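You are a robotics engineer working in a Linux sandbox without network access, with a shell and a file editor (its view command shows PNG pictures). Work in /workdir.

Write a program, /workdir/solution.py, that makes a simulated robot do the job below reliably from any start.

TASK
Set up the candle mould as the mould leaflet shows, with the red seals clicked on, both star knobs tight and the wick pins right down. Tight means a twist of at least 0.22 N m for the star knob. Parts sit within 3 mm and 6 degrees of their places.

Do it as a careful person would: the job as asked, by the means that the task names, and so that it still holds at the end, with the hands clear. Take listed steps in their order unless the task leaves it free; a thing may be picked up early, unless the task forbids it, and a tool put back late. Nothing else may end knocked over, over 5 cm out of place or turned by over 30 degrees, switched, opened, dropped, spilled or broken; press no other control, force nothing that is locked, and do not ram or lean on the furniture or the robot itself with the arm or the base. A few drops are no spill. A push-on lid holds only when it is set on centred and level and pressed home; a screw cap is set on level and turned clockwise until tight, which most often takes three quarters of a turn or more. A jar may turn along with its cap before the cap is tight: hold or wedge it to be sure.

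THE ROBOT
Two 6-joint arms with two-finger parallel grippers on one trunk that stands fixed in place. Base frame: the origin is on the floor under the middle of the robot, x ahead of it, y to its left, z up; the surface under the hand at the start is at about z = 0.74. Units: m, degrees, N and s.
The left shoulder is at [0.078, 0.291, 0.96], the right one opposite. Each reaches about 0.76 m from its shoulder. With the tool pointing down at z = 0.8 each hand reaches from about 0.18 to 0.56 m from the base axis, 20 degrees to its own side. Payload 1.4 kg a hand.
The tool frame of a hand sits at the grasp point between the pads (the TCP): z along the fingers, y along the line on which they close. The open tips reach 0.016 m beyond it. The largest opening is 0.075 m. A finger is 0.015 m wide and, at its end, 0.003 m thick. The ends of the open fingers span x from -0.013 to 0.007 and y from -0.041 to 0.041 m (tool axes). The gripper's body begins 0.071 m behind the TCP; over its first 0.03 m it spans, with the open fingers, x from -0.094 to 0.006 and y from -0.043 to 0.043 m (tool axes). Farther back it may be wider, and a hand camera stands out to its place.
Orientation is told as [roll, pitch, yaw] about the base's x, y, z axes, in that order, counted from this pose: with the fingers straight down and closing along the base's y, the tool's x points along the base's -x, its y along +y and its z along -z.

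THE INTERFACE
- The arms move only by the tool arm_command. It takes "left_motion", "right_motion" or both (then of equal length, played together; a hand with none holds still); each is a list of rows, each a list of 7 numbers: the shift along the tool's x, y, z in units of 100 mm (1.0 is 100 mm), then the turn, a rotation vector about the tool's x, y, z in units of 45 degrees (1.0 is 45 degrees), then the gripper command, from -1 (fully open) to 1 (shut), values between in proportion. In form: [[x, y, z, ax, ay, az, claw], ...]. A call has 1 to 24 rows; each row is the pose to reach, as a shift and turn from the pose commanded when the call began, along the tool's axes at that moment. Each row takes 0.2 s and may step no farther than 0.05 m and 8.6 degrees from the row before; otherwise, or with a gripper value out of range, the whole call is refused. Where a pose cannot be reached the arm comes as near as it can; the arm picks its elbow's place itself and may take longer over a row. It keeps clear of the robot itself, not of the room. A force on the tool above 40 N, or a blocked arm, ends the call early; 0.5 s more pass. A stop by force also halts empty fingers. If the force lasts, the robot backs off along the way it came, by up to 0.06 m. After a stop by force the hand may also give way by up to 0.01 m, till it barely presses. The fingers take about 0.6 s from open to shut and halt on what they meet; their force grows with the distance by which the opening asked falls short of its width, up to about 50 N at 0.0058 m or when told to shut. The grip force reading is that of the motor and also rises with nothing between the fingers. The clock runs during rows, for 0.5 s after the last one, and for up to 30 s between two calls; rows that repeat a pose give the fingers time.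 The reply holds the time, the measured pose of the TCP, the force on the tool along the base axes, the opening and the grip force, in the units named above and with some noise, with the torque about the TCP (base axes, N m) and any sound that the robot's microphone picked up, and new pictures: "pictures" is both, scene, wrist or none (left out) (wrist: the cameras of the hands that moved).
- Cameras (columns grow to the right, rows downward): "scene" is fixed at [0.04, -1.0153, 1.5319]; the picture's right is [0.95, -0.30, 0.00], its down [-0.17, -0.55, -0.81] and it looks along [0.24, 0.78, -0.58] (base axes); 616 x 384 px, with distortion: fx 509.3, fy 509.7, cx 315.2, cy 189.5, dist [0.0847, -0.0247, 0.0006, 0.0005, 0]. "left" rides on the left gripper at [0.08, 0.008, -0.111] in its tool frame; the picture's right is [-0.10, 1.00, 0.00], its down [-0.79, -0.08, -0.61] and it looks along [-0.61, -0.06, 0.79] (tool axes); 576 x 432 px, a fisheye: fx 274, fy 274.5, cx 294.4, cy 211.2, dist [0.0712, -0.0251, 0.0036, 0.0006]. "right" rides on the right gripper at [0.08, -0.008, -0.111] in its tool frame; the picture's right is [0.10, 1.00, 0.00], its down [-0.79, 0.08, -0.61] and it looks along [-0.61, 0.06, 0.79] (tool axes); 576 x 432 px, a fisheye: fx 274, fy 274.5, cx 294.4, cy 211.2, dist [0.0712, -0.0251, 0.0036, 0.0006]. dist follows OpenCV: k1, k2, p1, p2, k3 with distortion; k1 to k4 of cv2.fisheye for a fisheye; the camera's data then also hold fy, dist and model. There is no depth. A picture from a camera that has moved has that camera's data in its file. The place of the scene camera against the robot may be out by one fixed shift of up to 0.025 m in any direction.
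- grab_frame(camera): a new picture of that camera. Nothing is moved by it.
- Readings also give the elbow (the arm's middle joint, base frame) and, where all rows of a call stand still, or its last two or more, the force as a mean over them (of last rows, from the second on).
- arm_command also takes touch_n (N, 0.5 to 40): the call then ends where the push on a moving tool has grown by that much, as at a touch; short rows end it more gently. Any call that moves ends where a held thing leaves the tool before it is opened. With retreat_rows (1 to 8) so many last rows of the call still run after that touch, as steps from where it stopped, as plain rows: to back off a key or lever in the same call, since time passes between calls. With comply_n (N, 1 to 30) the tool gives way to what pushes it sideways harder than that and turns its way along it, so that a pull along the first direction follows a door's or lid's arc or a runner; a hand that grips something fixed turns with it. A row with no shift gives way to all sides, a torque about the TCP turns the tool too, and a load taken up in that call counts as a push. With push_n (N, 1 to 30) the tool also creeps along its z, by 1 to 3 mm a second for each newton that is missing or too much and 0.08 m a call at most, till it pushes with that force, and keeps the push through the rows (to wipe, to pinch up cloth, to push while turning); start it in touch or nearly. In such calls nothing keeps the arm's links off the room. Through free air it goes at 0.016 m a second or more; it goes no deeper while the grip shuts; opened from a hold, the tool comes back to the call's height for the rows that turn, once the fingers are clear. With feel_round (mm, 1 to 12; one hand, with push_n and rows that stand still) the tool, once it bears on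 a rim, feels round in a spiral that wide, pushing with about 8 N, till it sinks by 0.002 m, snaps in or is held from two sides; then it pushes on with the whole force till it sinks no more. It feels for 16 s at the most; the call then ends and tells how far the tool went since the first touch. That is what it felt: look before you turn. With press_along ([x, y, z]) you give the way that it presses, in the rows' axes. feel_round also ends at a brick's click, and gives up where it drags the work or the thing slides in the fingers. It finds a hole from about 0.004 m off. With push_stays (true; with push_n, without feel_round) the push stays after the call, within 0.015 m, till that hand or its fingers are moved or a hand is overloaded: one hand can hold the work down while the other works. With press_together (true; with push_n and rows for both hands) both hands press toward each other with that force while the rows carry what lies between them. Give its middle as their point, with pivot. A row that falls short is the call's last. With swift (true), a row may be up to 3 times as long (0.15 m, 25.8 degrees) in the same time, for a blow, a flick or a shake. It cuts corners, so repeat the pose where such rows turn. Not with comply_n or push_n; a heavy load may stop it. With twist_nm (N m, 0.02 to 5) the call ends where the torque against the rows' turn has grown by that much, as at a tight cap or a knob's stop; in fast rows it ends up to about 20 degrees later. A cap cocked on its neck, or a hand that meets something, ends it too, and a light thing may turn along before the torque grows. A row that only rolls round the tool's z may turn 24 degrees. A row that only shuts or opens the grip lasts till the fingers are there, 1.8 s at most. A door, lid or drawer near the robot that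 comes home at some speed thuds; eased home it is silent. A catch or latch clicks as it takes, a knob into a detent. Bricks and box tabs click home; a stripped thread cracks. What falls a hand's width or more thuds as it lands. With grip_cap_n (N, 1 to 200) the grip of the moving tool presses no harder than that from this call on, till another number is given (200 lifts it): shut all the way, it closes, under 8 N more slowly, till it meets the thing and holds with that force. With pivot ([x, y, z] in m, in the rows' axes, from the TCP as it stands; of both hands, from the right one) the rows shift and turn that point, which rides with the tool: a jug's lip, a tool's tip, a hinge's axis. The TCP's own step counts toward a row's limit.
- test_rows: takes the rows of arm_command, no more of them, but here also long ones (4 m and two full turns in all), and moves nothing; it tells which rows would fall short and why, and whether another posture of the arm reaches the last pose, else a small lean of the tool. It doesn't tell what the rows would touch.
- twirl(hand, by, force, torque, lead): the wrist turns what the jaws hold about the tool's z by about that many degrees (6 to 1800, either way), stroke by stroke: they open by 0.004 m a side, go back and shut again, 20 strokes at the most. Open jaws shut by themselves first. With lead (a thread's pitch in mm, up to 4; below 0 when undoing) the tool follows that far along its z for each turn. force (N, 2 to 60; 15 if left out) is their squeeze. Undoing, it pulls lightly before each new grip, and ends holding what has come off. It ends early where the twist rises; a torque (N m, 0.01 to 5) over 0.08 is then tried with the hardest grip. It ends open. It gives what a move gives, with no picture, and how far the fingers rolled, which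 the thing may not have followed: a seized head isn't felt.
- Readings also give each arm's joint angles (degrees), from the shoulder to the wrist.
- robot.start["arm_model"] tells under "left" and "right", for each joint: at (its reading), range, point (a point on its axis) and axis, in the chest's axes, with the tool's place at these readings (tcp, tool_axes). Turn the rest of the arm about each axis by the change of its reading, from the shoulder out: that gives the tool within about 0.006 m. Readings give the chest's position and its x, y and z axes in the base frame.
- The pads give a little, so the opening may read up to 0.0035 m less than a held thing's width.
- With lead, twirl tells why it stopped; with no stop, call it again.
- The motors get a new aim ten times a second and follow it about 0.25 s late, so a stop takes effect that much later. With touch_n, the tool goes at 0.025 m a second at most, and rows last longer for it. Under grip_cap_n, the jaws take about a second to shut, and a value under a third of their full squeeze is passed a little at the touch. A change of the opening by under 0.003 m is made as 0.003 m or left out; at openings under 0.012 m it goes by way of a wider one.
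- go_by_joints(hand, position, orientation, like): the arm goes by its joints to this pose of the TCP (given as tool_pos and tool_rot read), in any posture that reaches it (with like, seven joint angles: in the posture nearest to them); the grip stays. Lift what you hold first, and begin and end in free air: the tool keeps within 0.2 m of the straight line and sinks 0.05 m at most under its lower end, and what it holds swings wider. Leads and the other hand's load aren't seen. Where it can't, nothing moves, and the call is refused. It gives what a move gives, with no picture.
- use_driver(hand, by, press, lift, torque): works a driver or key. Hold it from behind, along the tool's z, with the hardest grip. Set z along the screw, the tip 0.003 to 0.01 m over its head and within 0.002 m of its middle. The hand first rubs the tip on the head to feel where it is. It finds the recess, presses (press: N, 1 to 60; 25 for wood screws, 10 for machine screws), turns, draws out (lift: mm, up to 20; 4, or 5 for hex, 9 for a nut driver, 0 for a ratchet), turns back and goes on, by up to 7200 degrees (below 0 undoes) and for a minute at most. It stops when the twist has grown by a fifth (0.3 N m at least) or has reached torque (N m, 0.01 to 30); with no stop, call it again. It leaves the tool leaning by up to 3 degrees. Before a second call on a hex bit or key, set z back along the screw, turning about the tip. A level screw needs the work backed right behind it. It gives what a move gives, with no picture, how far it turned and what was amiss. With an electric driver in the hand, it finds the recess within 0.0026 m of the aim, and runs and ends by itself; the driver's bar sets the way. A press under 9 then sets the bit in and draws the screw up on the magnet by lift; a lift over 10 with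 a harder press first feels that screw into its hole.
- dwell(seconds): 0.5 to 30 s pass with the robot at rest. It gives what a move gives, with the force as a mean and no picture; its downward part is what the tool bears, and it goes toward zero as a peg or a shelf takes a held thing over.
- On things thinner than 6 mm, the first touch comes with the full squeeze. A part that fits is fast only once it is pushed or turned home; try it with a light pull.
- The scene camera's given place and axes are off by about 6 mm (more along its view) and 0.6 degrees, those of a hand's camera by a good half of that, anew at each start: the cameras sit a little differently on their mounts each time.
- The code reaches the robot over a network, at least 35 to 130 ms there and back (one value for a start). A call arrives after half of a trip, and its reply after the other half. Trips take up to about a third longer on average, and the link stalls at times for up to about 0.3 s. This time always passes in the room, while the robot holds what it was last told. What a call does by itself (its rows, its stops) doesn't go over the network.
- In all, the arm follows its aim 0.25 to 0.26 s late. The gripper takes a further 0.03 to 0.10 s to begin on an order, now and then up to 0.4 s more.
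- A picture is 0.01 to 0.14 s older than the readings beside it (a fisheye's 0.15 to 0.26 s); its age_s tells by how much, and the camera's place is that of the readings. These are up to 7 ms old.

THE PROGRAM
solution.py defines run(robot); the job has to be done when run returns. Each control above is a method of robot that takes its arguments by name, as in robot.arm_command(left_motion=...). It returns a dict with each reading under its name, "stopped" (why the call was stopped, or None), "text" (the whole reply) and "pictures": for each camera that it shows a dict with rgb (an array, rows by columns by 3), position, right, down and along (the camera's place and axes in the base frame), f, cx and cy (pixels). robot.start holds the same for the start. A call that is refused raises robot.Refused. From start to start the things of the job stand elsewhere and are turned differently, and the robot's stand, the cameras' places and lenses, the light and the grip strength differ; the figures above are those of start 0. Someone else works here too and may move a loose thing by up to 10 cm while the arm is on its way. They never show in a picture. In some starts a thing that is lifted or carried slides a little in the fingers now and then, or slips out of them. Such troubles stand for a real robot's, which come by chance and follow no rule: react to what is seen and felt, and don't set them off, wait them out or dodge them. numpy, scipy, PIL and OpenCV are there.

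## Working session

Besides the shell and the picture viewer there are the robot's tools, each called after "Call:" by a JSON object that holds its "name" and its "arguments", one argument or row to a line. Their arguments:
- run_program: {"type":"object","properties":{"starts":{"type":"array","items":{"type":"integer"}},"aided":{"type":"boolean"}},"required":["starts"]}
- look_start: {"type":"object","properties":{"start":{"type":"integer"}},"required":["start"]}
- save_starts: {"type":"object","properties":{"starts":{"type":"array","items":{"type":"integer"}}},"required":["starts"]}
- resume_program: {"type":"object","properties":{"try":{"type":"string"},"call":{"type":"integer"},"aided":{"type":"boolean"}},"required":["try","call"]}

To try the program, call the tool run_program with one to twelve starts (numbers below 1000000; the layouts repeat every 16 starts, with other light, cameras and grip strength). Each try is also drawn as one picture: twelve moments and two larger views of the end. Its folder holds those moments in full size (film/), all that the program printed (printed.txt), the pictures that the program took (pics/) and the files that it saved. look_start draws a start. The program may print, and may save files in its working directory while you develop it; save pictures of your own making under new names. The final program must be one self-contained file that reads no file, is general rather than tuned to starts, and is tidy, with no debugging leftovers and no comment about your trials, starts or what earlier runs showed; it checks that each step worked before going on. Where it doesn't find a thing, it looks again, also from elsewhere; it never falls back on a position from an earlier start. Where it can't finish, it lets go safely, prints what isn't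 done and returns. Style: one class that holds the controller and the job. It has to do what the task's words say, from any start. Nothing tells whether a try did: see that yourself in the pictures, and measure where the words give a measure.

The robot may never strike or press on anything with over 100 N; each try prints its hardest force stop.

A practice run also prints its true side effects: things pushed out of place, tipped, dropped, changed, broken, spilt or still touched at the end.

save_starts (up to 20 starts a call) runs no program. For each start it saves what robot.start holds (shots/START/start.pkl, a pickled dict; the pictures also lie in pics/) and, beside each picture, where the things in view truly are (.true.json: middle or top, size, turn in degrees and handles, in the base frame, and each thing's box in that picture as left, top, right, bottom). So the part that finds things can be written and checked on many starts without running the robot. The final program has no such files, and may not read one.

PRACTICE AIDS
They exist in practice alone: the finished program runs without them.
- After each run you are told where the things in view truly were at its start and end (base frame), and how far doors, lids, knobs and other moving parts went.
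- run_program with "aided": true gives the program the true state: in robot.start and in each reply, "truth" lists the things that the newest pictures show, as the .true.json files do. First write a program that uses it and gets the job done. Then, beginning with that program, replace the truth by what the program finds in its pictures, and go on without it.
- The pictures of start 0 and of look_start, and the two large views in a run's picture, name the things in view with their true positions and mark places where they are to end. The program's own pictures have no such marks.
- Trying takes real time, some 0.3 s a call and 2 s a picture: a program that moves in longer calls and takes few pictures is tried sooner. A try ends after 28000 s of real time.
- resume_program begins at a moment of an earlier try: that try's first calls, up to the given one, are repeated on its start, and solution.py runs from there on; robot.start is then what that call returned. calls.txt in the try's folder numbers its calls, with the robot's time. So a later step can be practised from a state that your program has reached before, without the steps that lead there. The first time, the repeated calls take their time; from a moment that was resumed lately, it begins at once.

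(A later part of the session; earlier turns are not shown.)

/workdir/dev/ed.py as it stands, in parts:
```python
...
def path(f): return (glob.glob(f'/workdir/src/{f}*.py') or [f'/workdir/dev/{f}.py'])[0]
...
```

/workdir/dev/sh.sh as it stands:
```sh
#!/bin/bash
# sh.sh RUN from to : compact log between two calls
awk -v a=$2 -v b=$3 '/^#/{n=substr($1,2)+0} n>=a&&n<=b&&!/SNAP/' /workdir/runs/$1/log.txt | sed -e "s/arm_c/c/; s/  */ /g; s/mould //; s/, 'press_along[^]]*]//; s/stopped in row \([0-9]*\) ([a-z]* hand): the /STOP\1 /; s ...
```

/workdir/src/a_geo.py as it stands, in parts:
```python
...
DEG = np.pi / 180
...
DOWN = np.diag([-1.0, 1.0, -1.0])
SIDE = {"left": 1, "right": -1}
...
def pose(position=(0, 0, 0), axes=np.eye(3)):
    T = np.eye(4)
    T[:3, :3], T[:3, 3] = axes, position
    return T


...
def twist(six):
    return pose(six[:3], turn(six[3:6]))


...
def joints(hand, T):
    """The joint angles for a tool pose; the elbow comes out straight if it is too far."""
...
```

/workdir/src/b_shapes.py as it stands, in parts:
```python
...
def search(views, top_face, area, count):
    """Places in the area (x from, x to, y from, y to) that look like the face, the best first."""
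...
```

View /workdir/v/a.png

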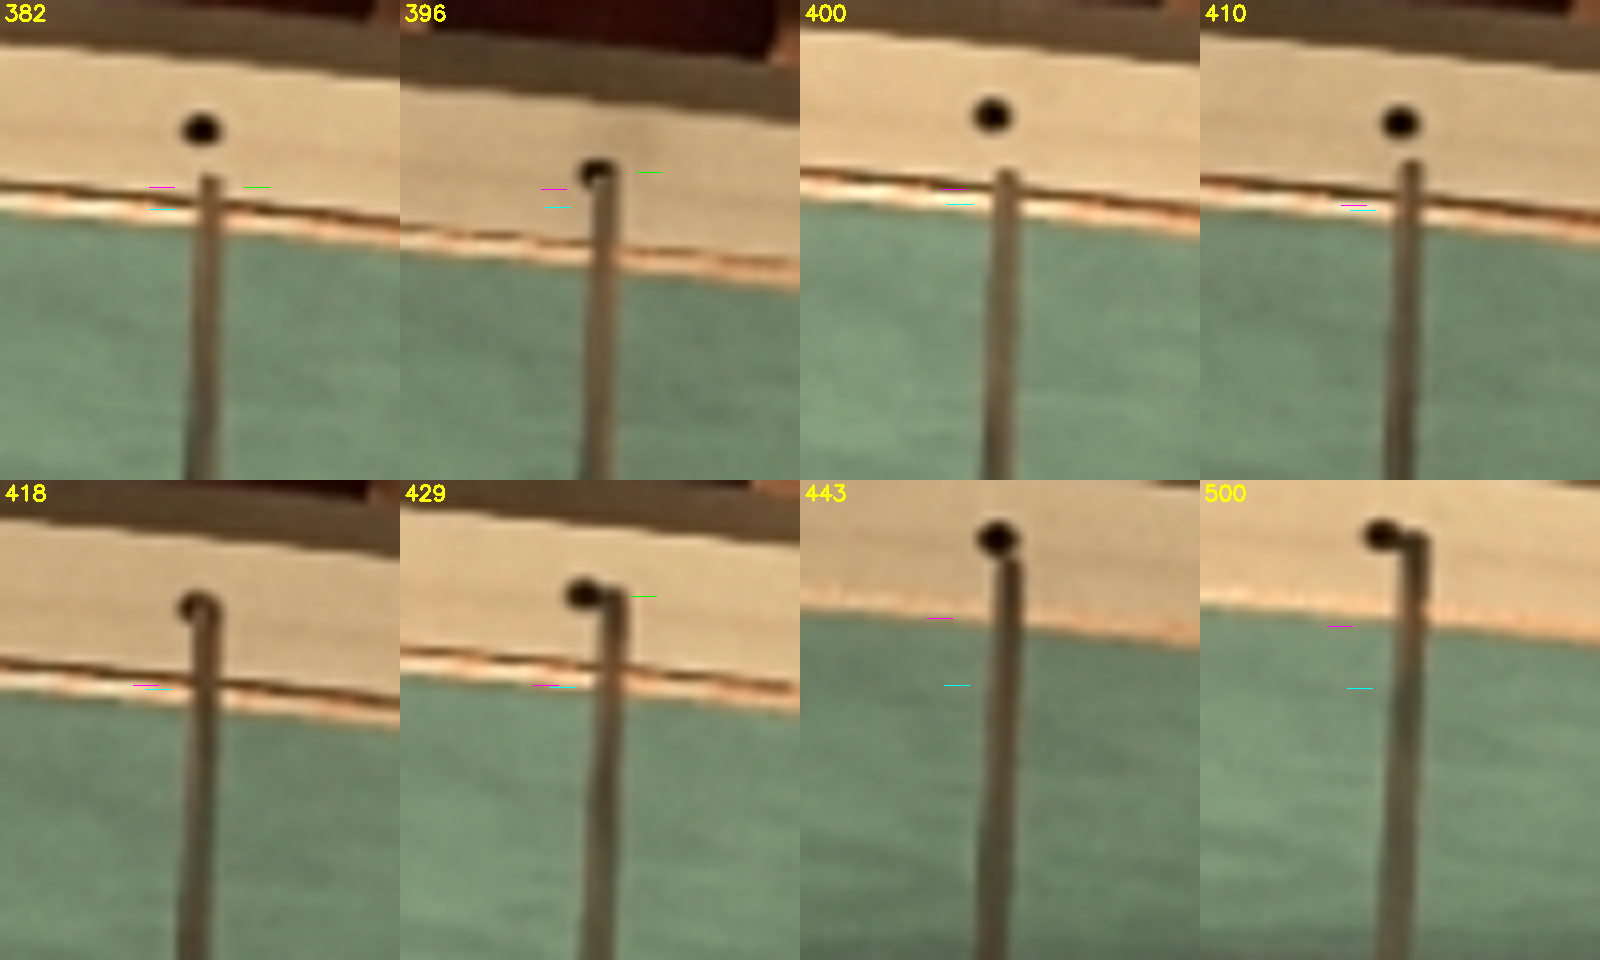

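```bash
cd /workdir; dev/sh.sh 028_start52 590 720 200 | grep -v "fit wick bar\|fit_load" | awk '!/fit wick pin/ || (c++%2==0)' | cut -c1-165 | awk '/>> take/{p=1} p' | grep -v "true wick" | tail -130 | head -130 | grep -v " c1 \| c1P " 
```

```text
#603 1223s r c3 [118.9 -262.8 138.2] [-27 -25 0] F [-0 -1 1] [-0.01 -0.01 0.02] w33.1 0N 
#604 1224s r c2 {'grip_cap_n': 60} [119.2 -262.8 137.6] [-27 -25 -0] F [1 -1 1] [-0.02 0.06 0.03] w12.5 57N 
#605 1227s r c9 [119.1 -263.6 191.0] [-27 -25 0] load[124.6 -267.1 59.4][0.1 -0.1 -27.2] F [-3 1 -1] [0.01 -0.02 0.00] w12.5 57N 
 fit wick pin v[606] s0.98/83 b0.2 [129.0 -268.6 61.8][-0.4 -1.5 -27.1] d [4.2 -1.3 2.3] [-0.7 -1.1 0.0]
>> fit_part right
>> bring right
#607 1231s r c16 [-8.1 26.5 273.5] [14 -24 -0] load[-0.9 28.1 143.9][-0.2 0.1 14.5] F [2 0 1] [-0.04 0.02 -0.03] w12.5 57N 
>> line_up right
 fit wick pin v[608] s0.99/82 b0.2 [-4.8 27.8 143.7][-0.3 1.2 14.4] d [1.6 1.1 2.4] [-0.1 -0.3 0.0]
 fit wick pin v[610] s0.99/82 b0.1 [3.0 31.3 147.0][0.3 -1.5 14.8] d [2.2 1.2 2.6] [-0.0 -0.6 0.0]
 fit wick pin v[612] s0.95/82 b0.2 [0.8 30.6 146.2][-0.0 0.3 14.9] d [2.2 1.3 2.4] [-0.0 -0.6 0.0]
 lined [1.3 30.6 146.2][-0.0 0.1 14.9]
#613 1238s r c4 [-8.0 27.5 264.0] [15 -24 0] load[-2.2 29.3 134.7][-0.1 0.6 15.0] F [2 0 -0] [-0.02 0.00 -0.03] w12.5 57N 
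>> line_up right
 fit wick pin v[614] s0.96/82 b0.2 [-3.5 29.3 134.1][-0.1 1.3 15.0] d [1.4 1.2 2.4] [-0.1 -0.2 0.0]
 fit wick pin v[616] s0.94/82 b0.2 [-2.8 30.1 134.7][0.1 1.0 15.1] d [1.3 1.2 2.5] [-0.0 -0.1 0.0]
 fit wick pin v[618] s0.95/82 b0.1 [-0.4 30.7 135.8][0.2 0.1 15.1] d [1.6 1.3 2.5] [0.0 -0.3 -0.0]
 fit wick pin v[620] s0.96/82 b0.2 [0.9 31.1 136.9][0.2 -0.1 15.1] d [2.0 1.4 2.5] [0.0 -0.4 0.0]
 fit wick pin v[622] s0.98/82 b0.2 [1.0 30.2 137.3][0.1 -0.1 15.0] d [2.1 1.5 2.5] [0.1 -0.5 -0.0]
 lined [1.5 30.0 137.3][-0.1 -0.3 15.0]
#623 1251s r c24 {'touch_n': 5} [-6.3 27.1 196.5] [15 -24 0] load[0.8 29.1 67.2][-0.1 0.1 15.1] F [-1 -0 1] [-0.02 0.04 -0.02] w12.5 57N 
#624 1256s r c16 {'touch_n': 5} [-6.6 27.1 150.0] [15 -25 0] load[0.6 29.1 20.8][-0.1 -0.0 15.2] F [-0 0 3] [-0.05 -0.01 -0.01] w12.5 57N STOP16 force on the tool ch
>> thread right
#625 1257s r c6 {'push_n': 12} [-6.7 26.9 148.4] [15 -25 0] load[0.8 28.9 19.2][-0.1 -0.1 15.1] F [-5 -2 12] [-0.01 0.04 -0.03] w12.5 57N 
>> release right
#627 1260s r c2 [-6.2 27.1 150.3] [15 -25 0] F [-1 0 -0] [-0.02 0.04 0.00] w31.6 0N 
#628 1262s r c3 [-5.8 27.8 175.3] [15 -25 0] F [-1 0 -1] [0.03 0.02 0.01] w31.6 0N 
>> check right wick pin
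>> turn_over wick pin
>> pick_fallen wick pin
 plan pick_fallen cost 91 right 0 [-101 3 21][91 35 0]
>> take
#630 1267s r c16 [-101.0 2.4 175.6] [91 35 -0] F [1 -1 -0] [0.00 0.02 -0.01] w31.6 0N 
#631 1268s r c2 [-101.1 2.3 175.6] [91 35 -0] F [0 1 -0] [0.05 0.00 -0.02] w31.6 0N 
 fit wick pin v[632] s0.99/116 b0.1 [-101.1 -121.1 -1.7][-65.9 66.1 71.4] d [-2.4 -0.5 -3.1] [1.5 0.1 -1.0]
#633 1271s r c8 [-101.7 -0.1 47.5] [90 35 0] F [-2 -1 1] [0.00 0.02 -0.01] w31.6 0N 
#636 1274s r c5 {'touch_n': 12} [-100.7 1.0 25.1] [90 35 1] F [-0 -0 1] [0.01 0.03 0.02] w31.6 0N 
#637 1275s r c3 [-101.1 0.8 21.6] [90 35 0] F [-0 -1 1] [0.00 0.04 0.03] w31.6 0N 
#638 1276s r c2 {'grip_cap_n': 60} [-100.7 0.8 21.4] [90 35 -0] F [-1 0 2] [0.02 0.03 0.01] w12.5 57N 
#639 1279s r c10 [-100.7 0.5 72.8] [90 35 -0] load[-100.4 -122.6 52.4][-67.0 66.8 70.7] F [1 0 -1] [0.05 -0.05 -0.02] w12.5 57N 
>> landing right
 plan landing cost 5 right 0 [-62 143 124][30 -52 -0] [-57 146 131][30 -15 0]
>> swivel right
#640 1285s r c24 [-62.5 143.8 176.4] [31 -52 -1] load[-50.5 149.8 52.4][-0.3 -0.0 30.4] F [1 -0 1] [-0.09 0.07 -0.03] w12.5 57N 
#642 1287s r c2 {'grip_cap_n': 12} [-62.9 142.1 143.7] [31 -52 -1] load[-51.1 148.1 19.6][-0.3 0.1 30.3] F [0 1 -0] [-0.04 0.03 0.00] w13.3 15N 
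#643 1290s r c8 {'touch_n': 4} [-60.4 144.2 122.9] [30 -53 -0] load[-47.5 151.3 -1.0][0.1 -0.6 30.3] F [-0 0 2] [-0.05 0.04 -0.01] w13.3 15N 
#645 1292s r c5 {'push_n': 3} [-57.5 146.2 122.5] [30 -15 -0] load[-111.9 114.5 14.8][-9.5 35.7 29.4] F [-3 -0 -1] [-0.01 0.04 0.02] w13.3 14N 
#646 1293s r c2 {'grip_cap_n': 60} [-57.3 146.2 122.7] [30 -15 0] load[-112.1 114.7 15.1][-9.3 35.8 29.4] F [-0 0 0] [0.02 -0.02 0.00] w12.5 58N 
#647 1295s r c5 [-57.1 145.7 144.9] [30 -15 0] load[-49.4 149.8 13.6][-0.0 -0.2 30.2] F [0 1 0] [-0.02 0.00 -0.03] w12.5 57N 
 fit wick pin v[648] s0.52/88 b0.3 [-48.8 150.6 13.3][0.1 -0.5 30.3] d [0.6 0.9 -0.4] [0.2 -0.3 0.0]
 fit wick pin v[648] s0.71/82 b0.1 [-9.6 177.7 23.9][7.7 -22.7 30.4] d [3.7 7.0 1.7] [3.1 -2.2 0.9]
 fit wick pin v[648] s0.58/88 b0.8 [-42.8 154.7 12.0][0.7 -2.5 30.3] d [6.6 4.9 -1.7] [1.3 -2.0 0.0]
 fit wick pin v[648] s0.94/81 b0.1 [-96.6 124.0 28.4][-6.4 25.2 29.6] d [-10.7 -4.7 8.4] [-2.6 5.3 -0.3]
 fit wick pin v[648] s0.61/86 b0.4 [-22.5 168.3 13.9][4.3 -13.2 30.2] d [8.6 8.0 3.8] [2.4 -2.6 0.2]
 fit wick pin v[648] s0.42/87 b-0.0 [-61.6 142.8 9.8][-2.2 7.2 30.4] d [6.3 3.7 0.8] [1.0 -2.1 0.2]
 fit wick pin v[648] s0.42/87 b0.0 [-10.8 175.0 11.6][6.4 -21.5 29.9] d [2.6 4.4 1.4] [1.5 -1.4 0.3]
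 fit wick pin v[648] s0.36/98 b0.0 [-45.2 153.2 1.7][0.5 -2.2 30.3] d [4.2 3.4 -0.0] [1.1 -1.8 0.1]
 fit wick pin v[648] s0.72/99 b0.0 [-102.8 120.6 15.5][-6.7 26.7 29.6] d [-17.0 -8.1 7.5] [-3.3 6.6 -0.3]
 fit wick pin v[648] s0.38/98 b-0.0 [-26.2 165.3 0.6][3.5 -12.0 30.1] d [4.9 4.9 2.5] [1.4 -1.7 0.0]
 fit wick pin v[648] s0.34/110 b-0.0 [-65.4 141.0 -3.2][-1.9 8.8 29.7] d [2.5 1.9 -0.2] [0.9 -0.5 -0.5]
>> fit_part right
>> bring right
#649 1300s r c17 [-10.9 -24.8 268.2] [-30 -49 -0] load[-3.4 -29.8 145.1][-0.2 0.9 -29.7] F [2 1 0] [-0.01 0.06 0.03] w12.5 57N 
>> line_up right
 fit wick pin v[650] s0.96/81 b0.0 [13.1 -36.8 146.2][-1.6 -8.0 -29.9] d [0.1 0.2 0.0] [0.4 -0.0 -0.1]
 fit wick pin v[652] s0.97/81 b0.0 [15.8 -38.2 146.9][-1.7 -8.6 -30.1] d [0.0 0.2 0.0] [0.3 -0.0 -0.1]
 lined [-1.5 -29.9 145.6][0.0 0.6 -30.2]
#653 1304s r c4 [-9.3 -24.3 258.5] [-31 -50 1] load[0.8 -29.5 135.6][0.3 -0.3 -30.1] F [1 -0 0] [0.00 0.01 0.04] w12.5 57N 
>> line_up right
 fit wick pin v[654] s0.94/83 b0.0 [17.1 -38.4 137.5][-1.4 -9.1 -30.2] d [-0.6 0.5 -0.1] [0.4 0.3 -0.0]
 lined [0.6 -30.3 136.0][0.3 -0.3 -30.2]
#655 1307s r c24 {'touch_n': 5} [-7.2 -26.5 255.8] [-31 -51 1] load[4.8 -32.5 133.2][0.1 -1.3 -30.5] F [0 0 1] [0.01 -0.05 0.01] w12.5 57N STOP4 force on the tool ch
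#656 1312s r c24 {'touch_n': 5} [-10.5 -24.6 186.3] [-30 -50 0] load[-1.5 -29.7 63.4][0.1 0.2 -30.1] F [0 -1 1] [-0.05 0.03 0.00] w12.5 57N 
#657 1316s r c15 {'touch_n': 5} [-11.1 -24.1 149.2] [-30 -50 0] load[-1.8 -29.6 26.4][-0.0 0.0 -30.2] F [-1 -0 -0] [0.00 -0.01 0.01] w12.5 57N STOP15 force on the to
>> thread right
#659 1318s r c4 {'touch_n': 5} [-10.6 -24.7 149.2] [-30 -50 0] load[-1.6 -30.4 26.4][-0.2 0.2 -30.0] F [-2 0 2] [0.00 -0.08 -0.02] w12.5 57N STOP3 force on the tool 
#661 1320s r c4 {'touch_n': 5} [-10.3 -26.2 149.1] [-30 -49 1] load[-1.9 -30.7 26.2][0.3 0.5 -30.0] F [-3 2 3] [-0.03 -0.10 -0.06] w12.5 57N STOP3 force on the tool 
#663 1322s r c4 {'touch_n': 5} [-10.4 -25.7 148.6] [-30 -50 -0] load[-1.5 -32.2 25.8][-0.5 0.1 -30.3] F [-2 1 2] [-0.02 -0.15 -0.05] w12.5 57N STOP3 force on the too
#665 1324s r c4 {'touch_n': 5} [-10.3 -26.0 148.9] [-30 -49 -0] load[-2.7 -31.3 25.9][-0.2 0.8 -29.9] F [-0 2 3] [-0.03 -0.06 -0.05] w12.5 57N STOP2 force on the too
#667 1326s r c4 {'touch_n': 5} [-10.7 -24.7 147.9] [-30 -50 -1] load[-1.4 -31.5 25.2][-0.7 -0.1 -30.1] F [-3 -0 1] [0.03 -0.12 0.00] w12.5 57N STOP3 force on the too
#669 1328s r c4 {'touch_n': 5} [-10.6 -25.2 148.2] [-30 -50 -1] load[-2.0 -31.8 25.4][-0.6 0.2 -30.3] F [-3 -0 0] [0.02 -0.14 0.01] w12.5 57N STOP3 force on the tool
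#671 1330s r c4 {'touch_n': 5} [-10.8 -25.7 148.0] [-30 -50 0] load[-0.8 -31.3 25.2][-0.0 -0.3 -29.9] F [-1 1 1] [-0.04 -0.07 -0.02] w12.5 56N STOP3 force on the too
#672 1332s r c6 {'push_n': 12} [-8.1 -26.0 147.0] [-30 -51 0] load[3.5 -33.0 24.4][-0.4 -1.3 -30.2] F [-9 4 12] [-0.06 0.01 -0.03] w12.5 57N 
>> release right
#674 1334s r c2 [-9.4 -26.0 147.4] [-30 -51 0] F [0 0 2] [-0.08 0.05 0.00] w22.6 0N 
#675 1335s r c4 [-10.2 -26.2 178.5] [-31 -50 1] F [1 2 -0] [-0.06 0.00 0.00] w22.6 0N 
>> check right wick pin
 fit wick pin v[677] s0.57/51 b0.2 [-0.3 -30.9 22.5][-0.2 -0.0 -30.0] d [-0.3 -0.9 2.7] [-0.2 0.1 0.0]
#681 1344s r c18 [-233.2 -239.4 278.1] [-49 -14 1] F [-0 1 -1] [-0.03 -0.04 0.03] w22.6 0N 
cpu 79.284963746
```

```bash
cd /workdir; cat > dev/t2.py <<'E'
import glob,re
for f in sorted(glob.glob('runs/02[3-8]_*/log.txt')):
    out=[];cur=None
    for l in open(f):
        if l.startswith('>> plan'): 
            cur=None
            if 'wick pin' in l: cur=[];out.append(cur)
        if cur is not None:
            if l.startswith('>> line_up'): cur.append('.')
            if l.startswith('>> thread'): cur.append('T')
            if l.startswith('!! check'): cur.append('!')
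            m=re.search(r"touch_n': 5.*load\[\S+ \S+ (\S+)\].*stopped",l)
            if m: cur.append(' %d'%float(m.group(1)))
    print(f[5:-8],' | '.join(''.join(c)[:110] for c in out))
E
python3 dev/t2.py
```

```text
023_start17 
023_start18 .. 132 | .. 131 131.. 131 131.. 132 131.. 131
023_start19 .. 131 131.. 131 131.. | .. 131 131..
023_start20 .. 131 131.. 131 131.. 131 130.. 130 130.. 131 | .. 131 131.. 22
023_start22 .. 20 | .. 132 132.. 131 131.. 131 131.. 131
023_start31 
024_start21 .. 19T | .. 132 22T 22 21 23 22 23 24 23
024_start23 .. 28 27..T 20 |  44
024_start24 ..T | .. 132 132.. 19T
024_start25 
024_start26 
024_start27 
024_start28 .. 132 19T | ..T
024_start29 
024_start30 ..T | .. 19T
024_start33 .. 19T | ..T 19
024_start34 
024_start36  46 |  45
025_start23 
025_start25 ..T | .. 132 132..T
025_start34 .. 132T | ..T
026_start37 
026_start40 
026_start42 
026_start44 
027_start45  | ..T.. 23T 22 23 22 22 23 24 22
027_start46 
027_start47 
027_start48 
028_start49 .. 132 132..T | .. 131 131..T
028_start50 ..T | ... 21T
028_start51 .. 131 131.. 19T | ..T
028_start52 .. 131 131.. 131 131.. 130 131.. 30 29.. 131 131.. 131 131.. 32 32.. 31 31.. 31 31.. 31 31.. 34 31.. 31 31.. 3 | .. 20T.. 133 26T 26 26 25 25 25 25 25
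028_start53 .. 22T 19 | .. 131 131.. 131 22T 22 22 22 23 22 22 19
028_start54 .. 22T 20 | ..T
028_start55 .. 23T 22 23 23 23 | ..T
028_start56 .
028_start57 .. 132 20T | .. 132 132.. 21T 21 21 24 21 24
028_start58 .. 23T 22 23 | .. 131 132.. 131 131.. 131 23T 24 25 22 24 22 23 23! | .. 132 22T
028_start59 .. 20T | .. 20T
028_start60 .. 132 132.. 131 22T 22 23 24 23 23 23 24 | .. 132 20T
```

```bash
cd /workdir; for r in 028_start60 028_start58 028_start57; do echo $r; awk '/^>> thread/{p=1} /^>> (plan|seek)/{p=0} p' runs/$r/log.txt | grep -v "SNAP\|fit wick bar" | sed -e "s/arm_c/c/; s/  */ /g; s/, 'press_along[^]]*]//; s/stopped in row.*//" | awk '/^#/{printf "\n%s",$0;next} /true/{printf " %s %s %s tilt %s foot %s",$4,$5,$6,$8,$10;next} {printf "\n%s",$0}' | sed -e 's/ [0-9]*s [rl] / /; s/w12.5 5.N//' | cut -c1-190 | head -48; done
```

```text
028_start60

>> thread right
#459 c2 [-4.3 -32.6 157.6] [30 -19 0] load[1.1 -29.3 26.3][0.0 -0.2 30.0] F [-1 -1 -0] [0.03 0.00 0.02] w12.3 57N  [1 -29 91] tilt 1 foot 26
#460 c3 {'touch_n': 5} [-4.1 -33.3 154.1] [29 -19 0] load[1.3 -30.0 22.8][0.0 -0.2 29.9] F [-2 -1 -1] [0.00 -0.01 -0.02] w12.3 57N  [0 -29 88] tilt 1 foot 23
#461 c2 [-4.6 -33.1 157.1] [30 -19 1] load[0.2 -29.6 25.7][0.2 0.0 30.2] F [-1 -1 -0] [0.02 0.01 0.01] w12.3 57N  [0 -29 91] tilt 1 foot 26
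#462 c3 {'touch_n': 5} [-4.5 -33.4 154.6] [30 -19 1] load[0.7 -29.5 23.3][0.3 -0.1 30.1] F [-1 -0 -1] [-0.01 0.00 -0.01] w12.3 57N  [0 -30 89] tilt 1 foot 24
#463 c2 [-4.9 -31.9 158.6] [30 -19 0] load[-0.1 -28.9 27.2][-0.0 0.1 30.3] F [-3 -1 -0] [0.02 0.03 0.04] w12.3 57N  [0 -29 93] tilt 2 foot 28
#464 c3 {'touch_n': 5} [-5.2 -31.5 156.0] [30 -18 0] load[-0.5 -28.7 24.6][-0.1 0.2 30.4] F [-2 -2 -0] [0.01 -0.02 -0.01] w12.6 57N  [-1 -29 90] tilt 2 foot 25
#465 c1 [-4.4 -33.6 157.4] [30 -18 0] load[0.1 -30.8 26.0][-0.1 0.3 30.0] F [-2 -1 -1] [0.01 -0.02 -0.01] w12.6 57N  [-1 -29 91] tilt 2 foot 26
#466 c3 {'touch_n': 5} [-3.7 -34.4 154.4] [29 -19 1] load[1.1 -31.2 23.0][0.1 0.1 29.8] F [-2 -1 1] [-0.02 -0.06 -0.01] w12.6 57N  [0 -30 88] tilt 2 foot 23
#467 c2 [-5.3 -32.7 156.5] [30 -19 0] load[-0.5 -29.7 25.1][-0.0 0.1 30.1] F [2 1 -0] [0.02 -0.02 0.00] w12.6 57N  [-1 -31 90] tilt 2 foot 25
#468 c3 {'touch_n': 5} [-5.2 -32.7 154.8] [30 -19 0] load[0.1 -29.6 23.4][-0.1 -0.1 30.1] F [-0 -1 -1] [-0.01 -0.05 0.01] w12.6 57N  [0 -30 89] tilt 2 foot 24
#469 c2 [-6.0 -32.8 160.4] [29 -18 0] load[-2.1 -30.4 29.0][-0.2 0.6 29.9] F [-1 -1 -0] [-0.02 -0.03 0.00] w12.6 57N  [-2 -31 94] tilt 2 foot 29
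#470 c3 {'touch_n': 5} [-4.3 -32.8 154.8] [29 -18 0] load[-0.0 -30.2 23.4][-0.1 0.4 29.8] F [2 0 2] [-0.01 -0.03 0.00] w12.6 57N  [0 -30 89] tilt 2 foot 24
#471 c2 [-6.1 -32.6 156.8] [30 -18 0] load[-1.3 -29.9 25.4][-0.2 0.1 30.0] F [3 1 0] [0.01 -0.03 -0.03] w12.6 57N  [-2 -30 90] tilt 2 foot 25
#472 c3 {'touch_n': 5} [-6.0 -32.4 156.2] [30 -19 0] load[-0.8 -29.5 24.8][-0.1 -0.1 30.0] F [-1 -0 -1] [0.04 -0.01 -0.04] w12.6 57N  [-1 -30 90] tilt 2 foot 25
#473 c6 {'push_n': 12} [-5.0 -32.4 150.0] [30 -19 0] load[1.3 -29.1 18.7][-0.1 -0.6 29.9] F [-0 -1 12] [-0.02 -0.02 -0.04] w12.6 57N  [1 -30 85] tilt 0 foot 21
>> release right
#474 c1 [-5.0 -32.5 151.0] [30 -19 0] load[1.5 -29.1 19.7][-0.0 -0.7 29.9] F [-0 -1 3] [-0.02 -0.01 -0.04] w12.6 57N  [1 -30 85] tilt 1 foot 21
#475 c2 [-4.9 -32.4 149.2] [30 -19 0] F [-2 -1 0] [-0.03 -0.05 0.00] w31.6 0N 
#476 c3 [-7.2 -33.7 172.7] [30 -18 0] F [-1 -1 -2] [0.03 -0.02 0.02] w31.6 0N 
>> check right wick pin
#477 c1P [-6.6 -33.2 173.3] [30 -18 0] F [1 0 0] [0.00 0.03 -0.01] w31.6 0N 
#478 c1P [-6.6 -33.2 173.4] [30 -18 0] F [-1 0 -2] [-0.02 0.01 0.01] w31.6 0N 
 fit wick pin v[478] s0.98/44 b0.2 [1.3 -29.7 20.5][0.1 -0.6 30.0] d [1.3 0.3 0.7] [0.3 -0.5 0.0]
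>> install wick pin
>> thread right
#512 c6 {'push_n': 12} [-4.9 27.1 150.5] [30 -20 -1] load[0.6 29.9 18.8][-0.2 0.1 30.0] F [-1 -1 12] [0.05 0.05 -0.02] w12.3 57N  [1 31 85] tilt 1 foot 21 [1 -29 85] tilt 0 foot 21
>> release right
#513 c1 [-5.1 27.5 151.4] [30 -20 -1] load[0.6 30.4 19.6][-0.2 -0.0 30.0] F [-2 -2 5] [-0.01 0.02 -0.01] w12.3 57N  [1 31 85] tilt 1 foot 21 [1 -29 85] tilt 0 foot 21
#514 c2 [-5.2 27.6 150.5] [30 -20 -1] F [-1 -0 2] [-0.04 0.02 -0.01] w32.5 0N 
#515 c3 [-3.5 28.8 174.7] [30 -20 -1] F [-1 0 -0] [0.02 0.02 -0.03] w32.5 0N 
>> check right wick pin
#516 c1P [-3.4 28.8 174.9] [30 -20 -1] F [-0 -0 -2] [0.02 -0.04 -0.01] w32.5 0N 
 fit wick pin v[516] s0.99/59 b0.4 [3.4 30.9 20.8][-0.1 -1.6 30.0] d [3.4 0.9 1.0] [0.3 -1.6 0.0]
#517 c24 [-199.9 -379.5 272.0] [-44 -13 0] F [2 -1 0] [-0.03 -0.01 -0.01] w32.5 0N 
#518 c2 [-230.0 -383.9 275.2] [-50 -12 0] F [1 -1 0] [-0.04 -0.01 0.00] w32.5 0N 
cpu 78.797502918
028_start58

>> thread right
#439 c2 [-6.0 27.4 155.4] [15 -27 -1] load[1.2 29.3 24.8][-0.0 -0.2 15.0] F [-1 -1 -1] [-0.02 -0.02 -0.03] w12.6 54N  [1 31 89] tilt 1 foot 25
#440 c4 {'touch_n': 5} [-6.3 28.6 153.2] [15 -27 -1] load[1.0 30.2 22.7][-0.1 -0.2 15.2] F [-3 -1 -1] [-0.01 -0.03 0.03] w12.6 54N  [1 31 88] tilt 1 foot 23
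#441 c2 [-6.1 28.2 155.8] [15 -26 0] load[0.2 31.7 25.3][0.8 0.1 15.1] F [-3 -1 -1] [-0.05 -0.01 0.01] w12.6 54N  [1 32 90] tilt 0 foot 25
#442 c4 {'touch_n': 5} [-5.9 27.9 153.9] [15 -27 0] load[0.9 31.4 23.3][0.8 -0.1 14.9] F [-1 -0 -1] [-0.02 0.02 -0.02] w12.6 54N  [1 32 89] tilt 0 foot 24
#443 c2 [-6.2 29.3 156.6] [15 -26 -1] load[0.1 30.6 26.0][-0.2 0.2 15.0] F [1 0 0] [-0.01 0.03 -0.03] w12.6 54N  [0 31 91] tilt 1 foot 26
#444 c4 {'touch_n': 5} [-7.0 29.0 150.0] [15 -26 -1] load[-0.6 30.1 19.4][-0.3 0.2 15.0] F [-1 -2 4] [0.05 0.03 -0.02] w12.6 54N  [0 31 85] tilt 1 foot 20
#445 c6 {'push_n': 12} [-6.6 29.2 149.0] [15 -26 -1] load[0.0 30.4 18.4][-0.3 0.1 15.0] F [-3 -2 10] [0.03 0.04 0.04] w12.6 54N  [0 31 85] tilt 1 foot 20
>> release right
#446 c1 [-6.8 29.1 149.7] [15 -26 -1] load[0.1 30.3 19.1][-0.2 -0.0 15.0] F [-0 -1 8] [0.03 0.06 0.01] w12.6 54N  [0 31 85] tilt 1 foot 20
#447 c2 [-7.0 29.4 148.5] [15 -26 -1] F [0 -1 4] [0.08 0.11 0.03] w31.5 0N 
#448 c3 [-6.2 29.5 173.2] [15 -26 -1] F [0 0 -2] [-0.02 -0.01 -0.01] w31.7 0N 
>> check right wick pin
#449 c1P [-6.1 29.5 173.3] [15 -26 -1] F [0 0 -1] [0.02 -0.03 0.02] w31.7 0N 
 fit wick pin v[449] s0.95/61 b0.3 [1.7 32.1 20.7][0.8 -0.9 15.0] d [1.7 2.1 0.9] [0.9 -0.8 0.0]
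>> install wick pin
>> thread right
#508 c2 [-5.8 -31.4 160.4] [14 -27 2] load[-1.2 -29.4 26.3][0.1 0.4 15.0] F [-1 -0 0] [-0.02 -0.05 0.02] w12.4 54N  [0 31 85] tilt 0 foot 21 [-3 -28 92] tilt 3 foot 27
#509 c4 {'touch_n': 5} [-5.6 -31.5 158.4] [14 -28 1] load[0.1 -29.6 24.3][-0.1 0.0 15.0] F [2 0 2] [-0.01 -0.01 0.02] w12.4 54N  [0 31 85] tilt 0 foot 21 [-2 -28 90] tilt 2 foot 25
#510 c1 [-5.6 -32.8 160.9] [14 -28 2] load[-0.6 -29.2 26.9][0.7 0.2 15.1] F [3 -0 -1] [0.00 0.01 -0.05] w12.4 53N  [0 31 85] tilt 0 foot 21 [-3 -28 92] tilt 3 foot 27
#511 c4 {'touch_n': 5} [-5.5 -32.5 159.1] [14 -28 2] load[0.1 -29.2 25.1][0.6 -0.0 15.0] F [-1 0 -1] [-0.03 -0.04 0.03] w12.4 54N  [0 31 85] tilt 0 foot 21 [-2 -28 91] tilt 3 foot 25
#512 c1 [-5.9 -31.3 160.3] [15 -28 1] load[-0.3 -30.1 26.2][-0.3 0.1 15.2] F [-1 -0 -1] [-0.02 -0.02 -0.02] w12.4 54N  [0 31 85] tilt 0 foot 21 [-3 -29 92] tilt 2 foot 26
#513 c4 {'touch_n': 5} [-4.1 -31.6 156.9] [15 -28 1] load[2.9 -30.3 22.9][-0.4 -0.5 15.1] F [1 0 0] [0.03 0.01 0.00] w12.4 54N  [1 31 85] tilt 1 foot 21 [0 -29 88] tilt 2 foot 23
#514 c2 [-5.5 -32.7 160.7] [14 -27 1] load[-0.9 -31.3 26.6][-0.2 0.5 15.1] F [-2 -0 -1] [-0.02 -0.02 0.02] w12.4 53N  [0 31 85] tilt 0 foot 21 [-3 -29 92] tilt 3 foot 27
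#515 c4 {'touch_n': 5} [-4.4 -33.5 158.5] [14 -27 2] load[0.1 -31.5 24.5][0.1 0.5 14.9] F [-0 0 -1] [-0.02 -0.01 -0.01] w12.4 54N  [0 31 85] tilt 0 foot 21 [-2 -29 90] tilt 3 foot 25
#516 c2 [-6.6 -31.3 161.2] [15 -28 1] load[0.6 -29.9 27.2][-0.4 -0.6 15.1] F [2 -1 0] [0.01 0.01 0.03] w12.4 54N  [-1 31 85] tilt 0 foot 21 [-2 -29 93] tilt 2 foot 28
#517 c4 {'touch_n': 5} [-5.5 -31.1 156.7] [15 -29 1] load[3.1 -29.6 22.9][-0.4 -1.2 15.2] F [-1 -1 0] [-0.01 -0.05 0.00] w12.4 54N  [0 31 85] tilt 0 foot 21 [-1 -29 88] tilt 1 foot 23
#518 c2 [-5.2 -31.0 161.0] [15 -27 1] load[-0.6 -29.8 26.9][-0.3 0.5 15.2] F [-3 -0 -1] [0.01 -0.07 0.01] w12.4 54N  [0 31 85] tilt 0 foot 21 [-2 -29 93] tilt 3 foot 28
#519 c4 {'touch_n': 5} [-4.0 -31.8 157.3] [15 -27 1] load[1.1 -30.7 23.3][-0.4 0.3 15.1] F [-2 -0 -0] [-0.02 -0.05 0.01] w12.4 54N  [1 31 85] tilt 0 foot 21 [-1 -29 89] tilt 3 foot 24
#520 c2 [-6.1 -33.3 159.9] [14 -28 1] load[0.3 -31.3 25.9][-0.0 -0.3 14.9] F [2 0 -0] [-0.01 -0.02 0.00] w12.4 54N  [-1 31 85] tilt 0 foot 21 [-3 -29 91] tilt 2 foot 26
#521 c4 {'touch_n': 5} [-5.3 -32.9 157.7] [14 -28 1] load[2.0 -30.9 23.8][-0.1 -0.7 15.0] F [-0 0 -1] [0.05 -0.04 0.02] w12.4 54N  [0 31 85] tilt 0 foot 21 [-1 -29 89] tilt 2 foot 24
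#522 c6 {'push_n': 12} [-4.5 -32.1 154.8] [14 -29 1] load[4.4 -29.9 21.0][-0.1 -1.4 15.0] F [-3 0 10] [-0.12 -0.07 -0.02] w12.4 54N  [1 31 85] tilt 0 foot 21 [0 -29 88] tilt 2 foot 23
>> release right
#523 c1 [-4.2 -31.9 155.6] [14 -29 1] load[4.7 -29.7 21.8][-0.1 -1.4 15.0] F [-3 1 4] [-0.05 -0.14 0.05] w12.4 54N  [1 31 85] tilt 0 foot 21 [0 -29 88] tilt 2 foot 23
#524 c2 [-6.0 -32.2 152.5] [14 -28 2] F [-0 1 0] [0.00 -0.03 0.03] w32.4 0N 
#525 c3 [-9.3 -32.8 175.2] [14 -27 2] F [-0 -0 -1] [0.00 -0.01 0.01] w32.4 0N 
>> check right wick pin
#526 c1P [-9.2 -32.8 175.2] [14 -27 2] F [1 -0 -1] [0.00 -0.03 0.00] w32.4 0N 
 fit wick pin v[526] s0.95/59 b0.3 [1.5 -27.9 23.5][0.9 -0.7 15.0] d [1.5 2.1 3.7] [1.0 -0.6 -0.0]
#527 c1 [-10.0 -31.6 195.4] [14 -27 2] F [-0 0 -2] [0.00 -0.05 -0.01] w32.4 0N 
#528 c1P [-10.0 -31.7 195.8] [14 -27 2] F [1 1 0] [0.00 -0.03 -0.01] w32.4 0N 
 fit wick pin v[528] s0.96/60 b0.2 [2.2 -27.9 23.6][0.8 -1.1 15.0] d [2.2 2.1 3.8] [1.0 -0.9 0.0]
#529 c1 [-10.3 -32.0 214.5] [14 -27 2] F [-1 1 -1] [0.00 -0.06 -0.01] w32.4 0N 
!! check the wick pin does not sit right
!! fit_part the wick pin does not sit right
!! install the wick pin does not sit right
>> thread right
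028_start57

>> thread right
#412 c6 {'push_n': 12} [-6.2 -33.7 149.5] [29 -19 0] load[0.5 -30.5 19.0][-0.2 -0.4 29.8] F [-1 0 12] [-0.04 -0.02 0.01] w12.6 53N  [0 -30 85] tilt 0 foot 21
>> release right
#413 c1 [-6.0 -33.4 150.2] [29 -19 0] load[0.7 -30.2 19.7][-0.2 -0.4 29.9] F [-2 -1 3] [0.00 0.03 0.04] w12.6 52N  [0 -30 85] tilt 0 foot 21
#414 c2 [-6.2 -33.4 150.5] [29 -19 0] F [0 0 1] [0.00 -0.01 -0.03] w31.7 0N 
#415 c3 [-5.5 -33.8 173.4] [29 -19 0] F [0 0 -1] [0.01 -0.05 -0.01] w31.7 0N 
>> check right wick pin
#416 c1P [-5.1 -33.5 173.7] [29 -19 0] F [-0 -0 -1] [0.01 0.00 -0.04] w31.7 0N 
 fit wick pin v[416] s0.94/59 b0.5 [2.9 -27.6 20.7][0.7 -1.6 30.0] d [2.9 2.4 0.9] [1.0 -1.3 -0.0]
>> install wick pin
>> thread right
#457 c2 [-5.4 27.4 155.8] [30 -27 -0] load[1.8 31.6 25.1][0.1 -0.4 30.0] F [0 0 -0] [-0.02 0.00 0.01] w12.2 52N  [1 31 88] tilt 1 foot 24 [1 -29 85] tilt 1 foot 21
#458 c4 {'touch_n': 5} [-6.0 27.2 151.9] [30 -27 0] load[1.5 31.7 21.2][0.2 -0.6 30.1] F [-1 -0 1] [-0.02 0.00 0.00] w12.2 53N  [0 31 85] tilt 1 foot 21 [1 -29 85] tilt 1 foot 21
#459 c2 [-5.1 26.6 157.7] [29 -27 1] load[0.8 31.6 27.0][0.6 0.0 29.7] F [0 1 1] [0.01 0.01 -0.03] w12.2 53N  [0 31 91] tilt 1 foot 26 [1 -29 85] tilt 1 foot 21
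#460 c4 {'touch_n': 5} [-5.9 26.2 152.0] [29 -27 1] load[0.3 31.6 21.3][0.7 -0.1 29.8] F [-1 -0 2] [-0.02 0.03 0.02] w12.6 53N  [0 30 85] tilt 1 foot 21 [1 -29 85] tilt 0 foot 21
#461 c2 [-6.3 26.8 158.4] [30 -26 -0] load[-0.8 30.0 27.6][-0.2 0.5 29.8] F [-2 -1 -0] [-0.01 -0.03 0.01] w12.6 53N  [0 28 92] tilt 1 foot 27 [1 -30 85] tilt 0 foot 21
#462 c4 {'touch_n': 5} [-6.1 27.4 155.0] [30 -26 -0] load[-0.5 30.4 24.2][-0.3 0.5 29.9] F [-2 -1 1] [0.05 0.00 0.02] w12.6 53N  [0 29 88] tilt 1 foot 23 [1 -30 85] tilt 0 foot 21
#463 c1 [-5.5 25.6 155.4] [30 -26 0] load[-0.3 29.6 24.6][0.2 0.5 30.0] F [1 1 -0] [0.02 0.02 -0.06] w12.6 53N  [0 29 88] tilt 1 foot 23 [1 -30 85] tilt 0 foot 21
#464 c4 {'touch_n': 5} [-5.8 26.7 152.2] [30 -27 0] load[0.1 31.3 21.4][0.4 0.1 30.1] F [2 1 2] [0.00 0.01 0.00] w12.6 53N  [0 30 85] tilt 1 foot 21 [1 -30 85] tilt 0 foot 21
#465 c2 [-6.6 26.7 155.7] [30 -27 -1] load[0.7 29.8 25.0][-0.4 -0.3 30.1] F [0 -0 -1] [0.06 -0.01 -0.01] w12.6 53N  [0 28 89] tilt 1 foot 24 [1 -30 85] tilt 0 foot 21
#466 c4 {'touch_n': 5} [-6.5 26.8 155.6] [30 -27 -0] load[0.7 30.0 24.9][-0.3 -0.3 30.1] F [-2 -3 -1] [0.03 -0.05 0.00] w12.6 53N  [0 28 89] tilt 1 foot 24 [1 -30 85] tilt 0 foot 21
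#467 c1 [-6.7 25.0 158.9] [30 -26 -0] load[-0.9 27.9 28.1][-0.3 0.3 29.9] F [-2 -0 0] [0.00 -0.08 0.02] w12.6 53N  [-2 28 92] tilt 2 foot 27 [0 -30 85] tilt 0 foot 21
#468 c4 {'touch_n': 5} [-5.7 26.0 151.3] [30 -26 -0] load[0.3 29.5 20.5][-0.1 0.2 30.0] F [-1 1 4] [0.01 -0.01 0.01] w12.6 53N  [0 30 85] tilt 1 foot 21 [1 -30 85] tilt 0 foot 21
#469 c6 {'push_n': 12} [-5.4 26.1 150.4] [30 -27 -0] load[1.0 29.8 19.6][-0.0 -0.0 30.0] F [-3 -1 12] [0.02 -0.07 0.00] w12.6 53N  [1 30 85] tilt 0 foot 21 [1 -30 85] tilt 0 foot 21
>> release right
#470 c1 [-5.4 25.9 151.3] [30 -27 0] load[0.9 29.8 20.5][0.0 0.0 30.1] F [-1 -1 4] [0.02 -0.04 -0.04] w12.6 53N  [1 30 85] tilt 0 foot 21 [1 -30 85] tilt 0 foot 21
#471 c2 [-5.8 26.7 151.9] [30 -27 0] F [0 -0 0] [0.01 0.02 -0.01] w31.7 0N 
#472 c3 [-8.2 25.8 173.2] [30 -26 -0] F [-0 -0 -1] [0.03 -0.03 0.02] w31.7 0N 
>> check right wick pin
#473 c1P [-8.0 25.8 173.5] [30 -26 -0] F [0 0 -1] [0.03 -0.04 0.03] w31.7 0N 
 fit wick pin v[473] s0.93/60 b0.5 [2.4 30.1 20.8][-0.3 -1.0 30.0] d [2.4 0.1 1.0] [0.0 -1.1 0.0]
#474 c24 [-203.1 -391.9 277.3] [-44 -16 -0] F [1 -2 0] [-0.05 -0.03 -0.01] w31.7 0N 
#475 c2 [-234.2 -396.0 282.3] [-50 -16 -0] F [-0 -0 0] [-0.02 0.02 0.00] w31.7 0N 
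cpu 65.901465468
```

```bash
cd /workdir; cat > dev/lag2.py <<'E'
import sys;sys.path.insert(0,'/workdir/dev')
from at import *
import pickle
run,a,b=sys.argv[1],int(sys.argv[2]),int(sys.argv[3])
L=pickle.load(open(f'/workdir/runs/{run}/log.pkl','rb'))
def rd(o,h): return pose(o[h+'_tool_pos'],Rotation.from_euler('xyz',o[h+'_tool_rot'],degrees=True).as_matrix()@DOWN)
A={h:rd(L[0][2],h) for h in SIDE}
for i,(n,k,o) in enumerate(L[1:],1):
    h='left' if 'left_motion' in k else 'right';r=np.array(k[h+'_motion'][-1])
    A[h]=A[h]@twist(np.r_[r[:3]*.1,r[3:6]*45*DEG]);R=rd(o,h)
    if a<=i<=b:
        print(i,h[0],len(k[h+'_motion']),[x for x in k if 'motion' not in x],(R[:3,3]*1e3).round(1),'lag',((R-A[h])[:3,3]*1e3).round(1),(Rotation.from_matrix(R[:3,:3]@A[h][:3,:3].T).as_rotvec()/DEG).round(2),'dq',((joints(h,R)-joints(h,A[h]))/DEG).round(2),'STOP' if o['stopped'] else '')
        if o['stopped'] and len(sys.argv)>4: print(o['stopped'],o['text'][:600])
    if o['stopped'] or 'push_n' in k: A[h]=R
E
python3 dev/lag2.py 028_start52 499 522; python3 dev/lag2.py 028_start52 506 506 v;  python3 dev/lag2.py 028_start58 497 509
```

```text
499 r 23 [] [ 429.5 -194.5 1015.6] lag [-0.3 -1.   0.3] [ 0.16 -0.54 -0.17] dq [-0.11 -0.62  0.8  -0.74  0.04  0.05] 
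500 r 1 ['pictures'] [ 429.3 -194.  1015.8] lag [-0.5 -0.5  0.5] [ 0.16 -0.54 -0.07] dq [-0.03 -0.63  0.76 -0.69  0.03  0.03] 
501 r 4 [] [ 428.2 -195.1 1004.9] lag [-1.8 -1.   0. ] [ 0.09 -0.34 -0.04] dq [-0.05 -0.76  0.96 -0.56  0.01 -0.01] 
502 r 1 ['pictures'] [ 428.1 -195.2 1004.8] lag [-1.9 -1.1 -0.1] [ 0.09 -0.34 -0.04] dq [-0.06 -0.79  1.01 -0.59  0.   -0.02] 
503 r 1 [] [ 429.2 -194.9 1005.6] lag [-2.1 -0.4  0.5] [ 0.05 -0.42 -0.07] dq [ 0.09 -0.82  0.95 -0.53  0.15  0.1 ] 
504 r 1 ['pictures'] [ 429.3 -194.9 1005.6] lag [-2.  -0.4  0.5] [ 0.05 -0.42 -0.07] dq [ 0.09 -0.8   0.92 -0.52  0.14  0.1 ] 
505 r 24 ['touch_n'] [ 426.3 -195.1  935.3] lag [-4.7 -0.9  1.1] [-0.01  0.26  0.12] dq [ 0.05 -0.88  0.65  0.48 -0.09 -0.02] 
506 r 16 ['touch_n'] [ 423.5 -195.6  900.8] lag [-7.3 -1.6 14. ] [0.01 1.05 0.14] dq [-0.06 -2.03 -1.36  4.38 -0.39 -0.01] STOP
507 r 6 ['touch_n'] [ 423.5 -195.6  900.6] lag [-6.8 -1.  13.7] [-0.08  1.39  0.18] dq [-0.01 -1.63 -1.9   4.88 -0.4   0.  ] STOP
508 r 23 [] [ 430.3 -194.8 1015.5] lag [0.3 0.6 0.3] [ 0.46 -0.63  0.05] dq [-0.05 -0.57  0.79 -0.96 -0.26  0.05] 
509 r 1 ['pictures'] [ 430.3 -194.8 1015.5] lag [0.3 0.6 0.3] [ 0.46 -0.63  0.05] dq [-0.05 -0.57  0.79 -0.96 -0.26  0.05] 
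510 r 1 [] [ 429.7 -195.3 1015. ] lag [0.  0.6 0.1] [ 0.13 -0.49  0.07] dq [ 0.09 -0.42  0.62 -0.71  0.03  0.  ] 
511 r 1 ['pictures'] [ 429.7 -195.4 1015.1] lag [0.  0.5 0.2] [ 0.13 -0.49  0.07] dq [ 0.07 -0.43  0.61 -0.69  0.02 -0.01] 
512 r 1 [] [ 429.3 -193.7 1015. ] lag [-0.3  0.5  0.4] [-0.06 -0.6  -0.02] dq [ 0.22 -0.51  0.66 -0.69  0.33  0.09] 
513 r 1 ['pictures'] [ 429.3 -193.7 1015. ] lag [-0.3  0.5  0.4] [-0.06 -0.6  -0.02] dq [ 0.22 -0.51  0.66 -0.69  0.33  0.09] 
514 r 4 [] [ 427.6 -194.4 1004.1] lag [-2.  -0.6 -0.4] [-0.36 -0.16 -0.04] dq [ 0.21 -0.49  0.66 -0.21  0.46  0.02] 
515 r 1 ['pictures'] [ 427.4 -194.5 1003.6] lag [-2.2 -0.7 -0.9] [-0.35 -0.06 -0.04] dq [ 0.19 -0.46  0.71 -0.2   0.42  0.02] 
516 r 1 [] [ 428.8 -194.6 1004.2] lag [-2.1 -1.2 -1.4] [-0.41 -0.14 -0.14] dq [ 0.14 -0.54  0.95 -0.41  0.51  0.03] 
517 r 1 ['pictures'] [ 428.8 -194.6 1004.3] lag [-2.1 -1.2 -1.3] [-0.41 -0.14 -0.14] dq [ 0.14 -0.54  0.93 -0.38  0.51  0.03] 
518 r 1 [] [ 430.2 -194.5 1006.5] lag [-1.5 -1.   0.4] [-0.4  -0.39 -0.07] dq [ 0.17 -0.6   0.7  -0.36  0.55 -0.05] 
519 r 1 ['pictures'] [ 430.2 -194.3 1006.4] lag [-1.5 -0.8  0.3] [-0.31 -0.3  -0.12] dq [ 0.15 -0.53  0.61 -0.26  0.47  0.04] 
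520 r 1 [] [ 429.8 -194.9 1004.8] lag [-1.6 -0.5 -0.7] [-0.43 -0.26 -0.09] dq [ 0.25 -0.48  0.76 -0.39  0.6   0.05] 
521 r 1 ['pictures'] [ 429.8 -194.9 1004.8] lag [-1.6 -0.5 -0.7] [-0.43 -0.26 -0.09] dq [ 0.25 -0.48  0.76 -0.39  0.6   0.05] 
522 r 24 ['touch_n'] [ 426.9 -195.4  934. ] lag [-4.6 -1.9 -0.5] [-0.29  0.53 -0.04] dq [-0.01 -0.57  0.57  0.59  0.12 -0.04] 
506 r 16 ['touch_n'] [ 423.5 -195.6  900.8] lag [-7.3 -1.6 14. ] [0.01 1.05 0.14] dq [-0.06 -2.03 -1.36  4.38 -0.39 -0.01] STOP
stopped in row 13 (right hand): the force on the tool changed by as much as was asked; the commanded pose now lies on the row's line, as far along as the tool got clock: 1035.9
left_tool_pos: [0.2018, 0.4675, 1.0183]
left_tool_rot: [-0.4, -14.9, 50.2]
left_wrist_force: [0.2, 0.9, 1.3]
left_ft_torque: [-0.03, 0.02, 0.01]
left_gripper_width: 0.0749
left_finger_force: 0.1
left_joint angles: [-50.1, -14.8, 0.0, 107.9, 72.0, 89.6, 0.1]
left_elbow: [0.0301, 0.2639, 1.215]
right_tool_pos: [0.4235, -0.1956, 0.9008]
right_tool_rot: [1.3, -30.0, -1.4]
right_wrist_force: [-0.3, 0.5, -0.2]
right_ft_torque: [-0.02, -0.14, 0.02]
right_gripper_width: 0.0125
right_finger_force: 57.0
right_joint angles: [17.7, 9.3, 0.0, 115.2, 26.6, 98.1, 16.6]
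right_elbow: [0.12, -0.28
497 r 1 [] [ 479.3 -254.7 1025. ] lag [-0.6 -1.  -1.2] [-0.57  0.62 -0.07] dq [ 0.09  0.45 -0.53  0.76  0.53 -0.13] 
498 r 1 ['pictures'] [ 479.4 -254.7 1024.8] lag [-0.5 -1.  -1.4] [-0.55  0.52 -0.07] dq [ 0.08  0.37 -0.35  0.56  0.51 -0.13] 
499 r 1 [] [ 480.3 -255.6 1026.1] lag [-0.7 -0.6 -1.7] [-0.63  0.38  0.18] dq [ 0.15  0.19 -0.02  0.29  0.49 -0.34] 
500 r 1 ['pictures'] [ 480.3 -255.7 1026.1] lag [-0.7 -0.7 -1.7] [-0.63  0.38  0.18] dq [ 0.13  0.19 -0.02  0.29  0.48 -0.35] 
501 r 4 [] [ 481.1 -256.2 1017.8] lag [-0.2 -1.5 -0.9] [-0.78  0.58  0.11] dq [ 0.09  0.53 -0.72  0.87  0.62 -0.4 ] 
502 r 1 ['pictures'] [ 481.1 -256.1 1017.8] lag [-0.2 -1.4 -0.9] [-0.78  0.58  0.21] dq [ 0.09  0.54 -0.73  0.88  0.57 -0.48] 
503 r 1 [] [ 480.3 -255.5 1016.2] lag [-0.7 -1.9 -2.1] [-0.56  0.32  0.28] dq [-0.08  0.13  0.15  0.14  0.27 -0.59] 
504 r 1 ['pictures'] [ 480.2 -255.6 1015.8] lag [-0.8 -2.  -2.5] [-0.56  0.32  0.28] dq [-0.09  0.1   0.28  0.04  0.26 -0.6 ] 
505 r 24 ['touch_n'] [ 481.6 -255.5 1013.7] lag [ 0.2 -3.3 66. ] [-0.39 -0.56  0.21] dq [ -0.34  -0.95 -13.68  14.18   0.07  -0.7 ] STOP
506 r 24 ['touch_n'] [ 480.6 -253.3  944.2] lag [-0.2  1.2  0.7] [0.1  0.37 0.15] dq [ 0.1   0.26 -0.61  0.71 -0.14  0.03] 
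507 r 15 ['touch_n'] [ 481.5 -253.3  905. ] lag [1.3 0.5 5.4] [ 0.08 -0.26 -0.33] dq [ 0.08 -0.31 -0.77  0.78  0.16  0.38] STOP
508 r 2 [] [ 480.2 -253.3  908.1] lag [-0.   0.6 -0.5] [0.01 0.44 0.02] dq [ 0.07  0.36 -0.5   0.57 -0.02  0.06] 
509 r 4 ['touch_n'] [ 480.4 -253.3  906.2] lag [0.2 0.5 6.6] [-0.07  0.01  0.02] dq [ 0.1  -0.4  -1.05  1.47  0.1   0.04] STOP
```

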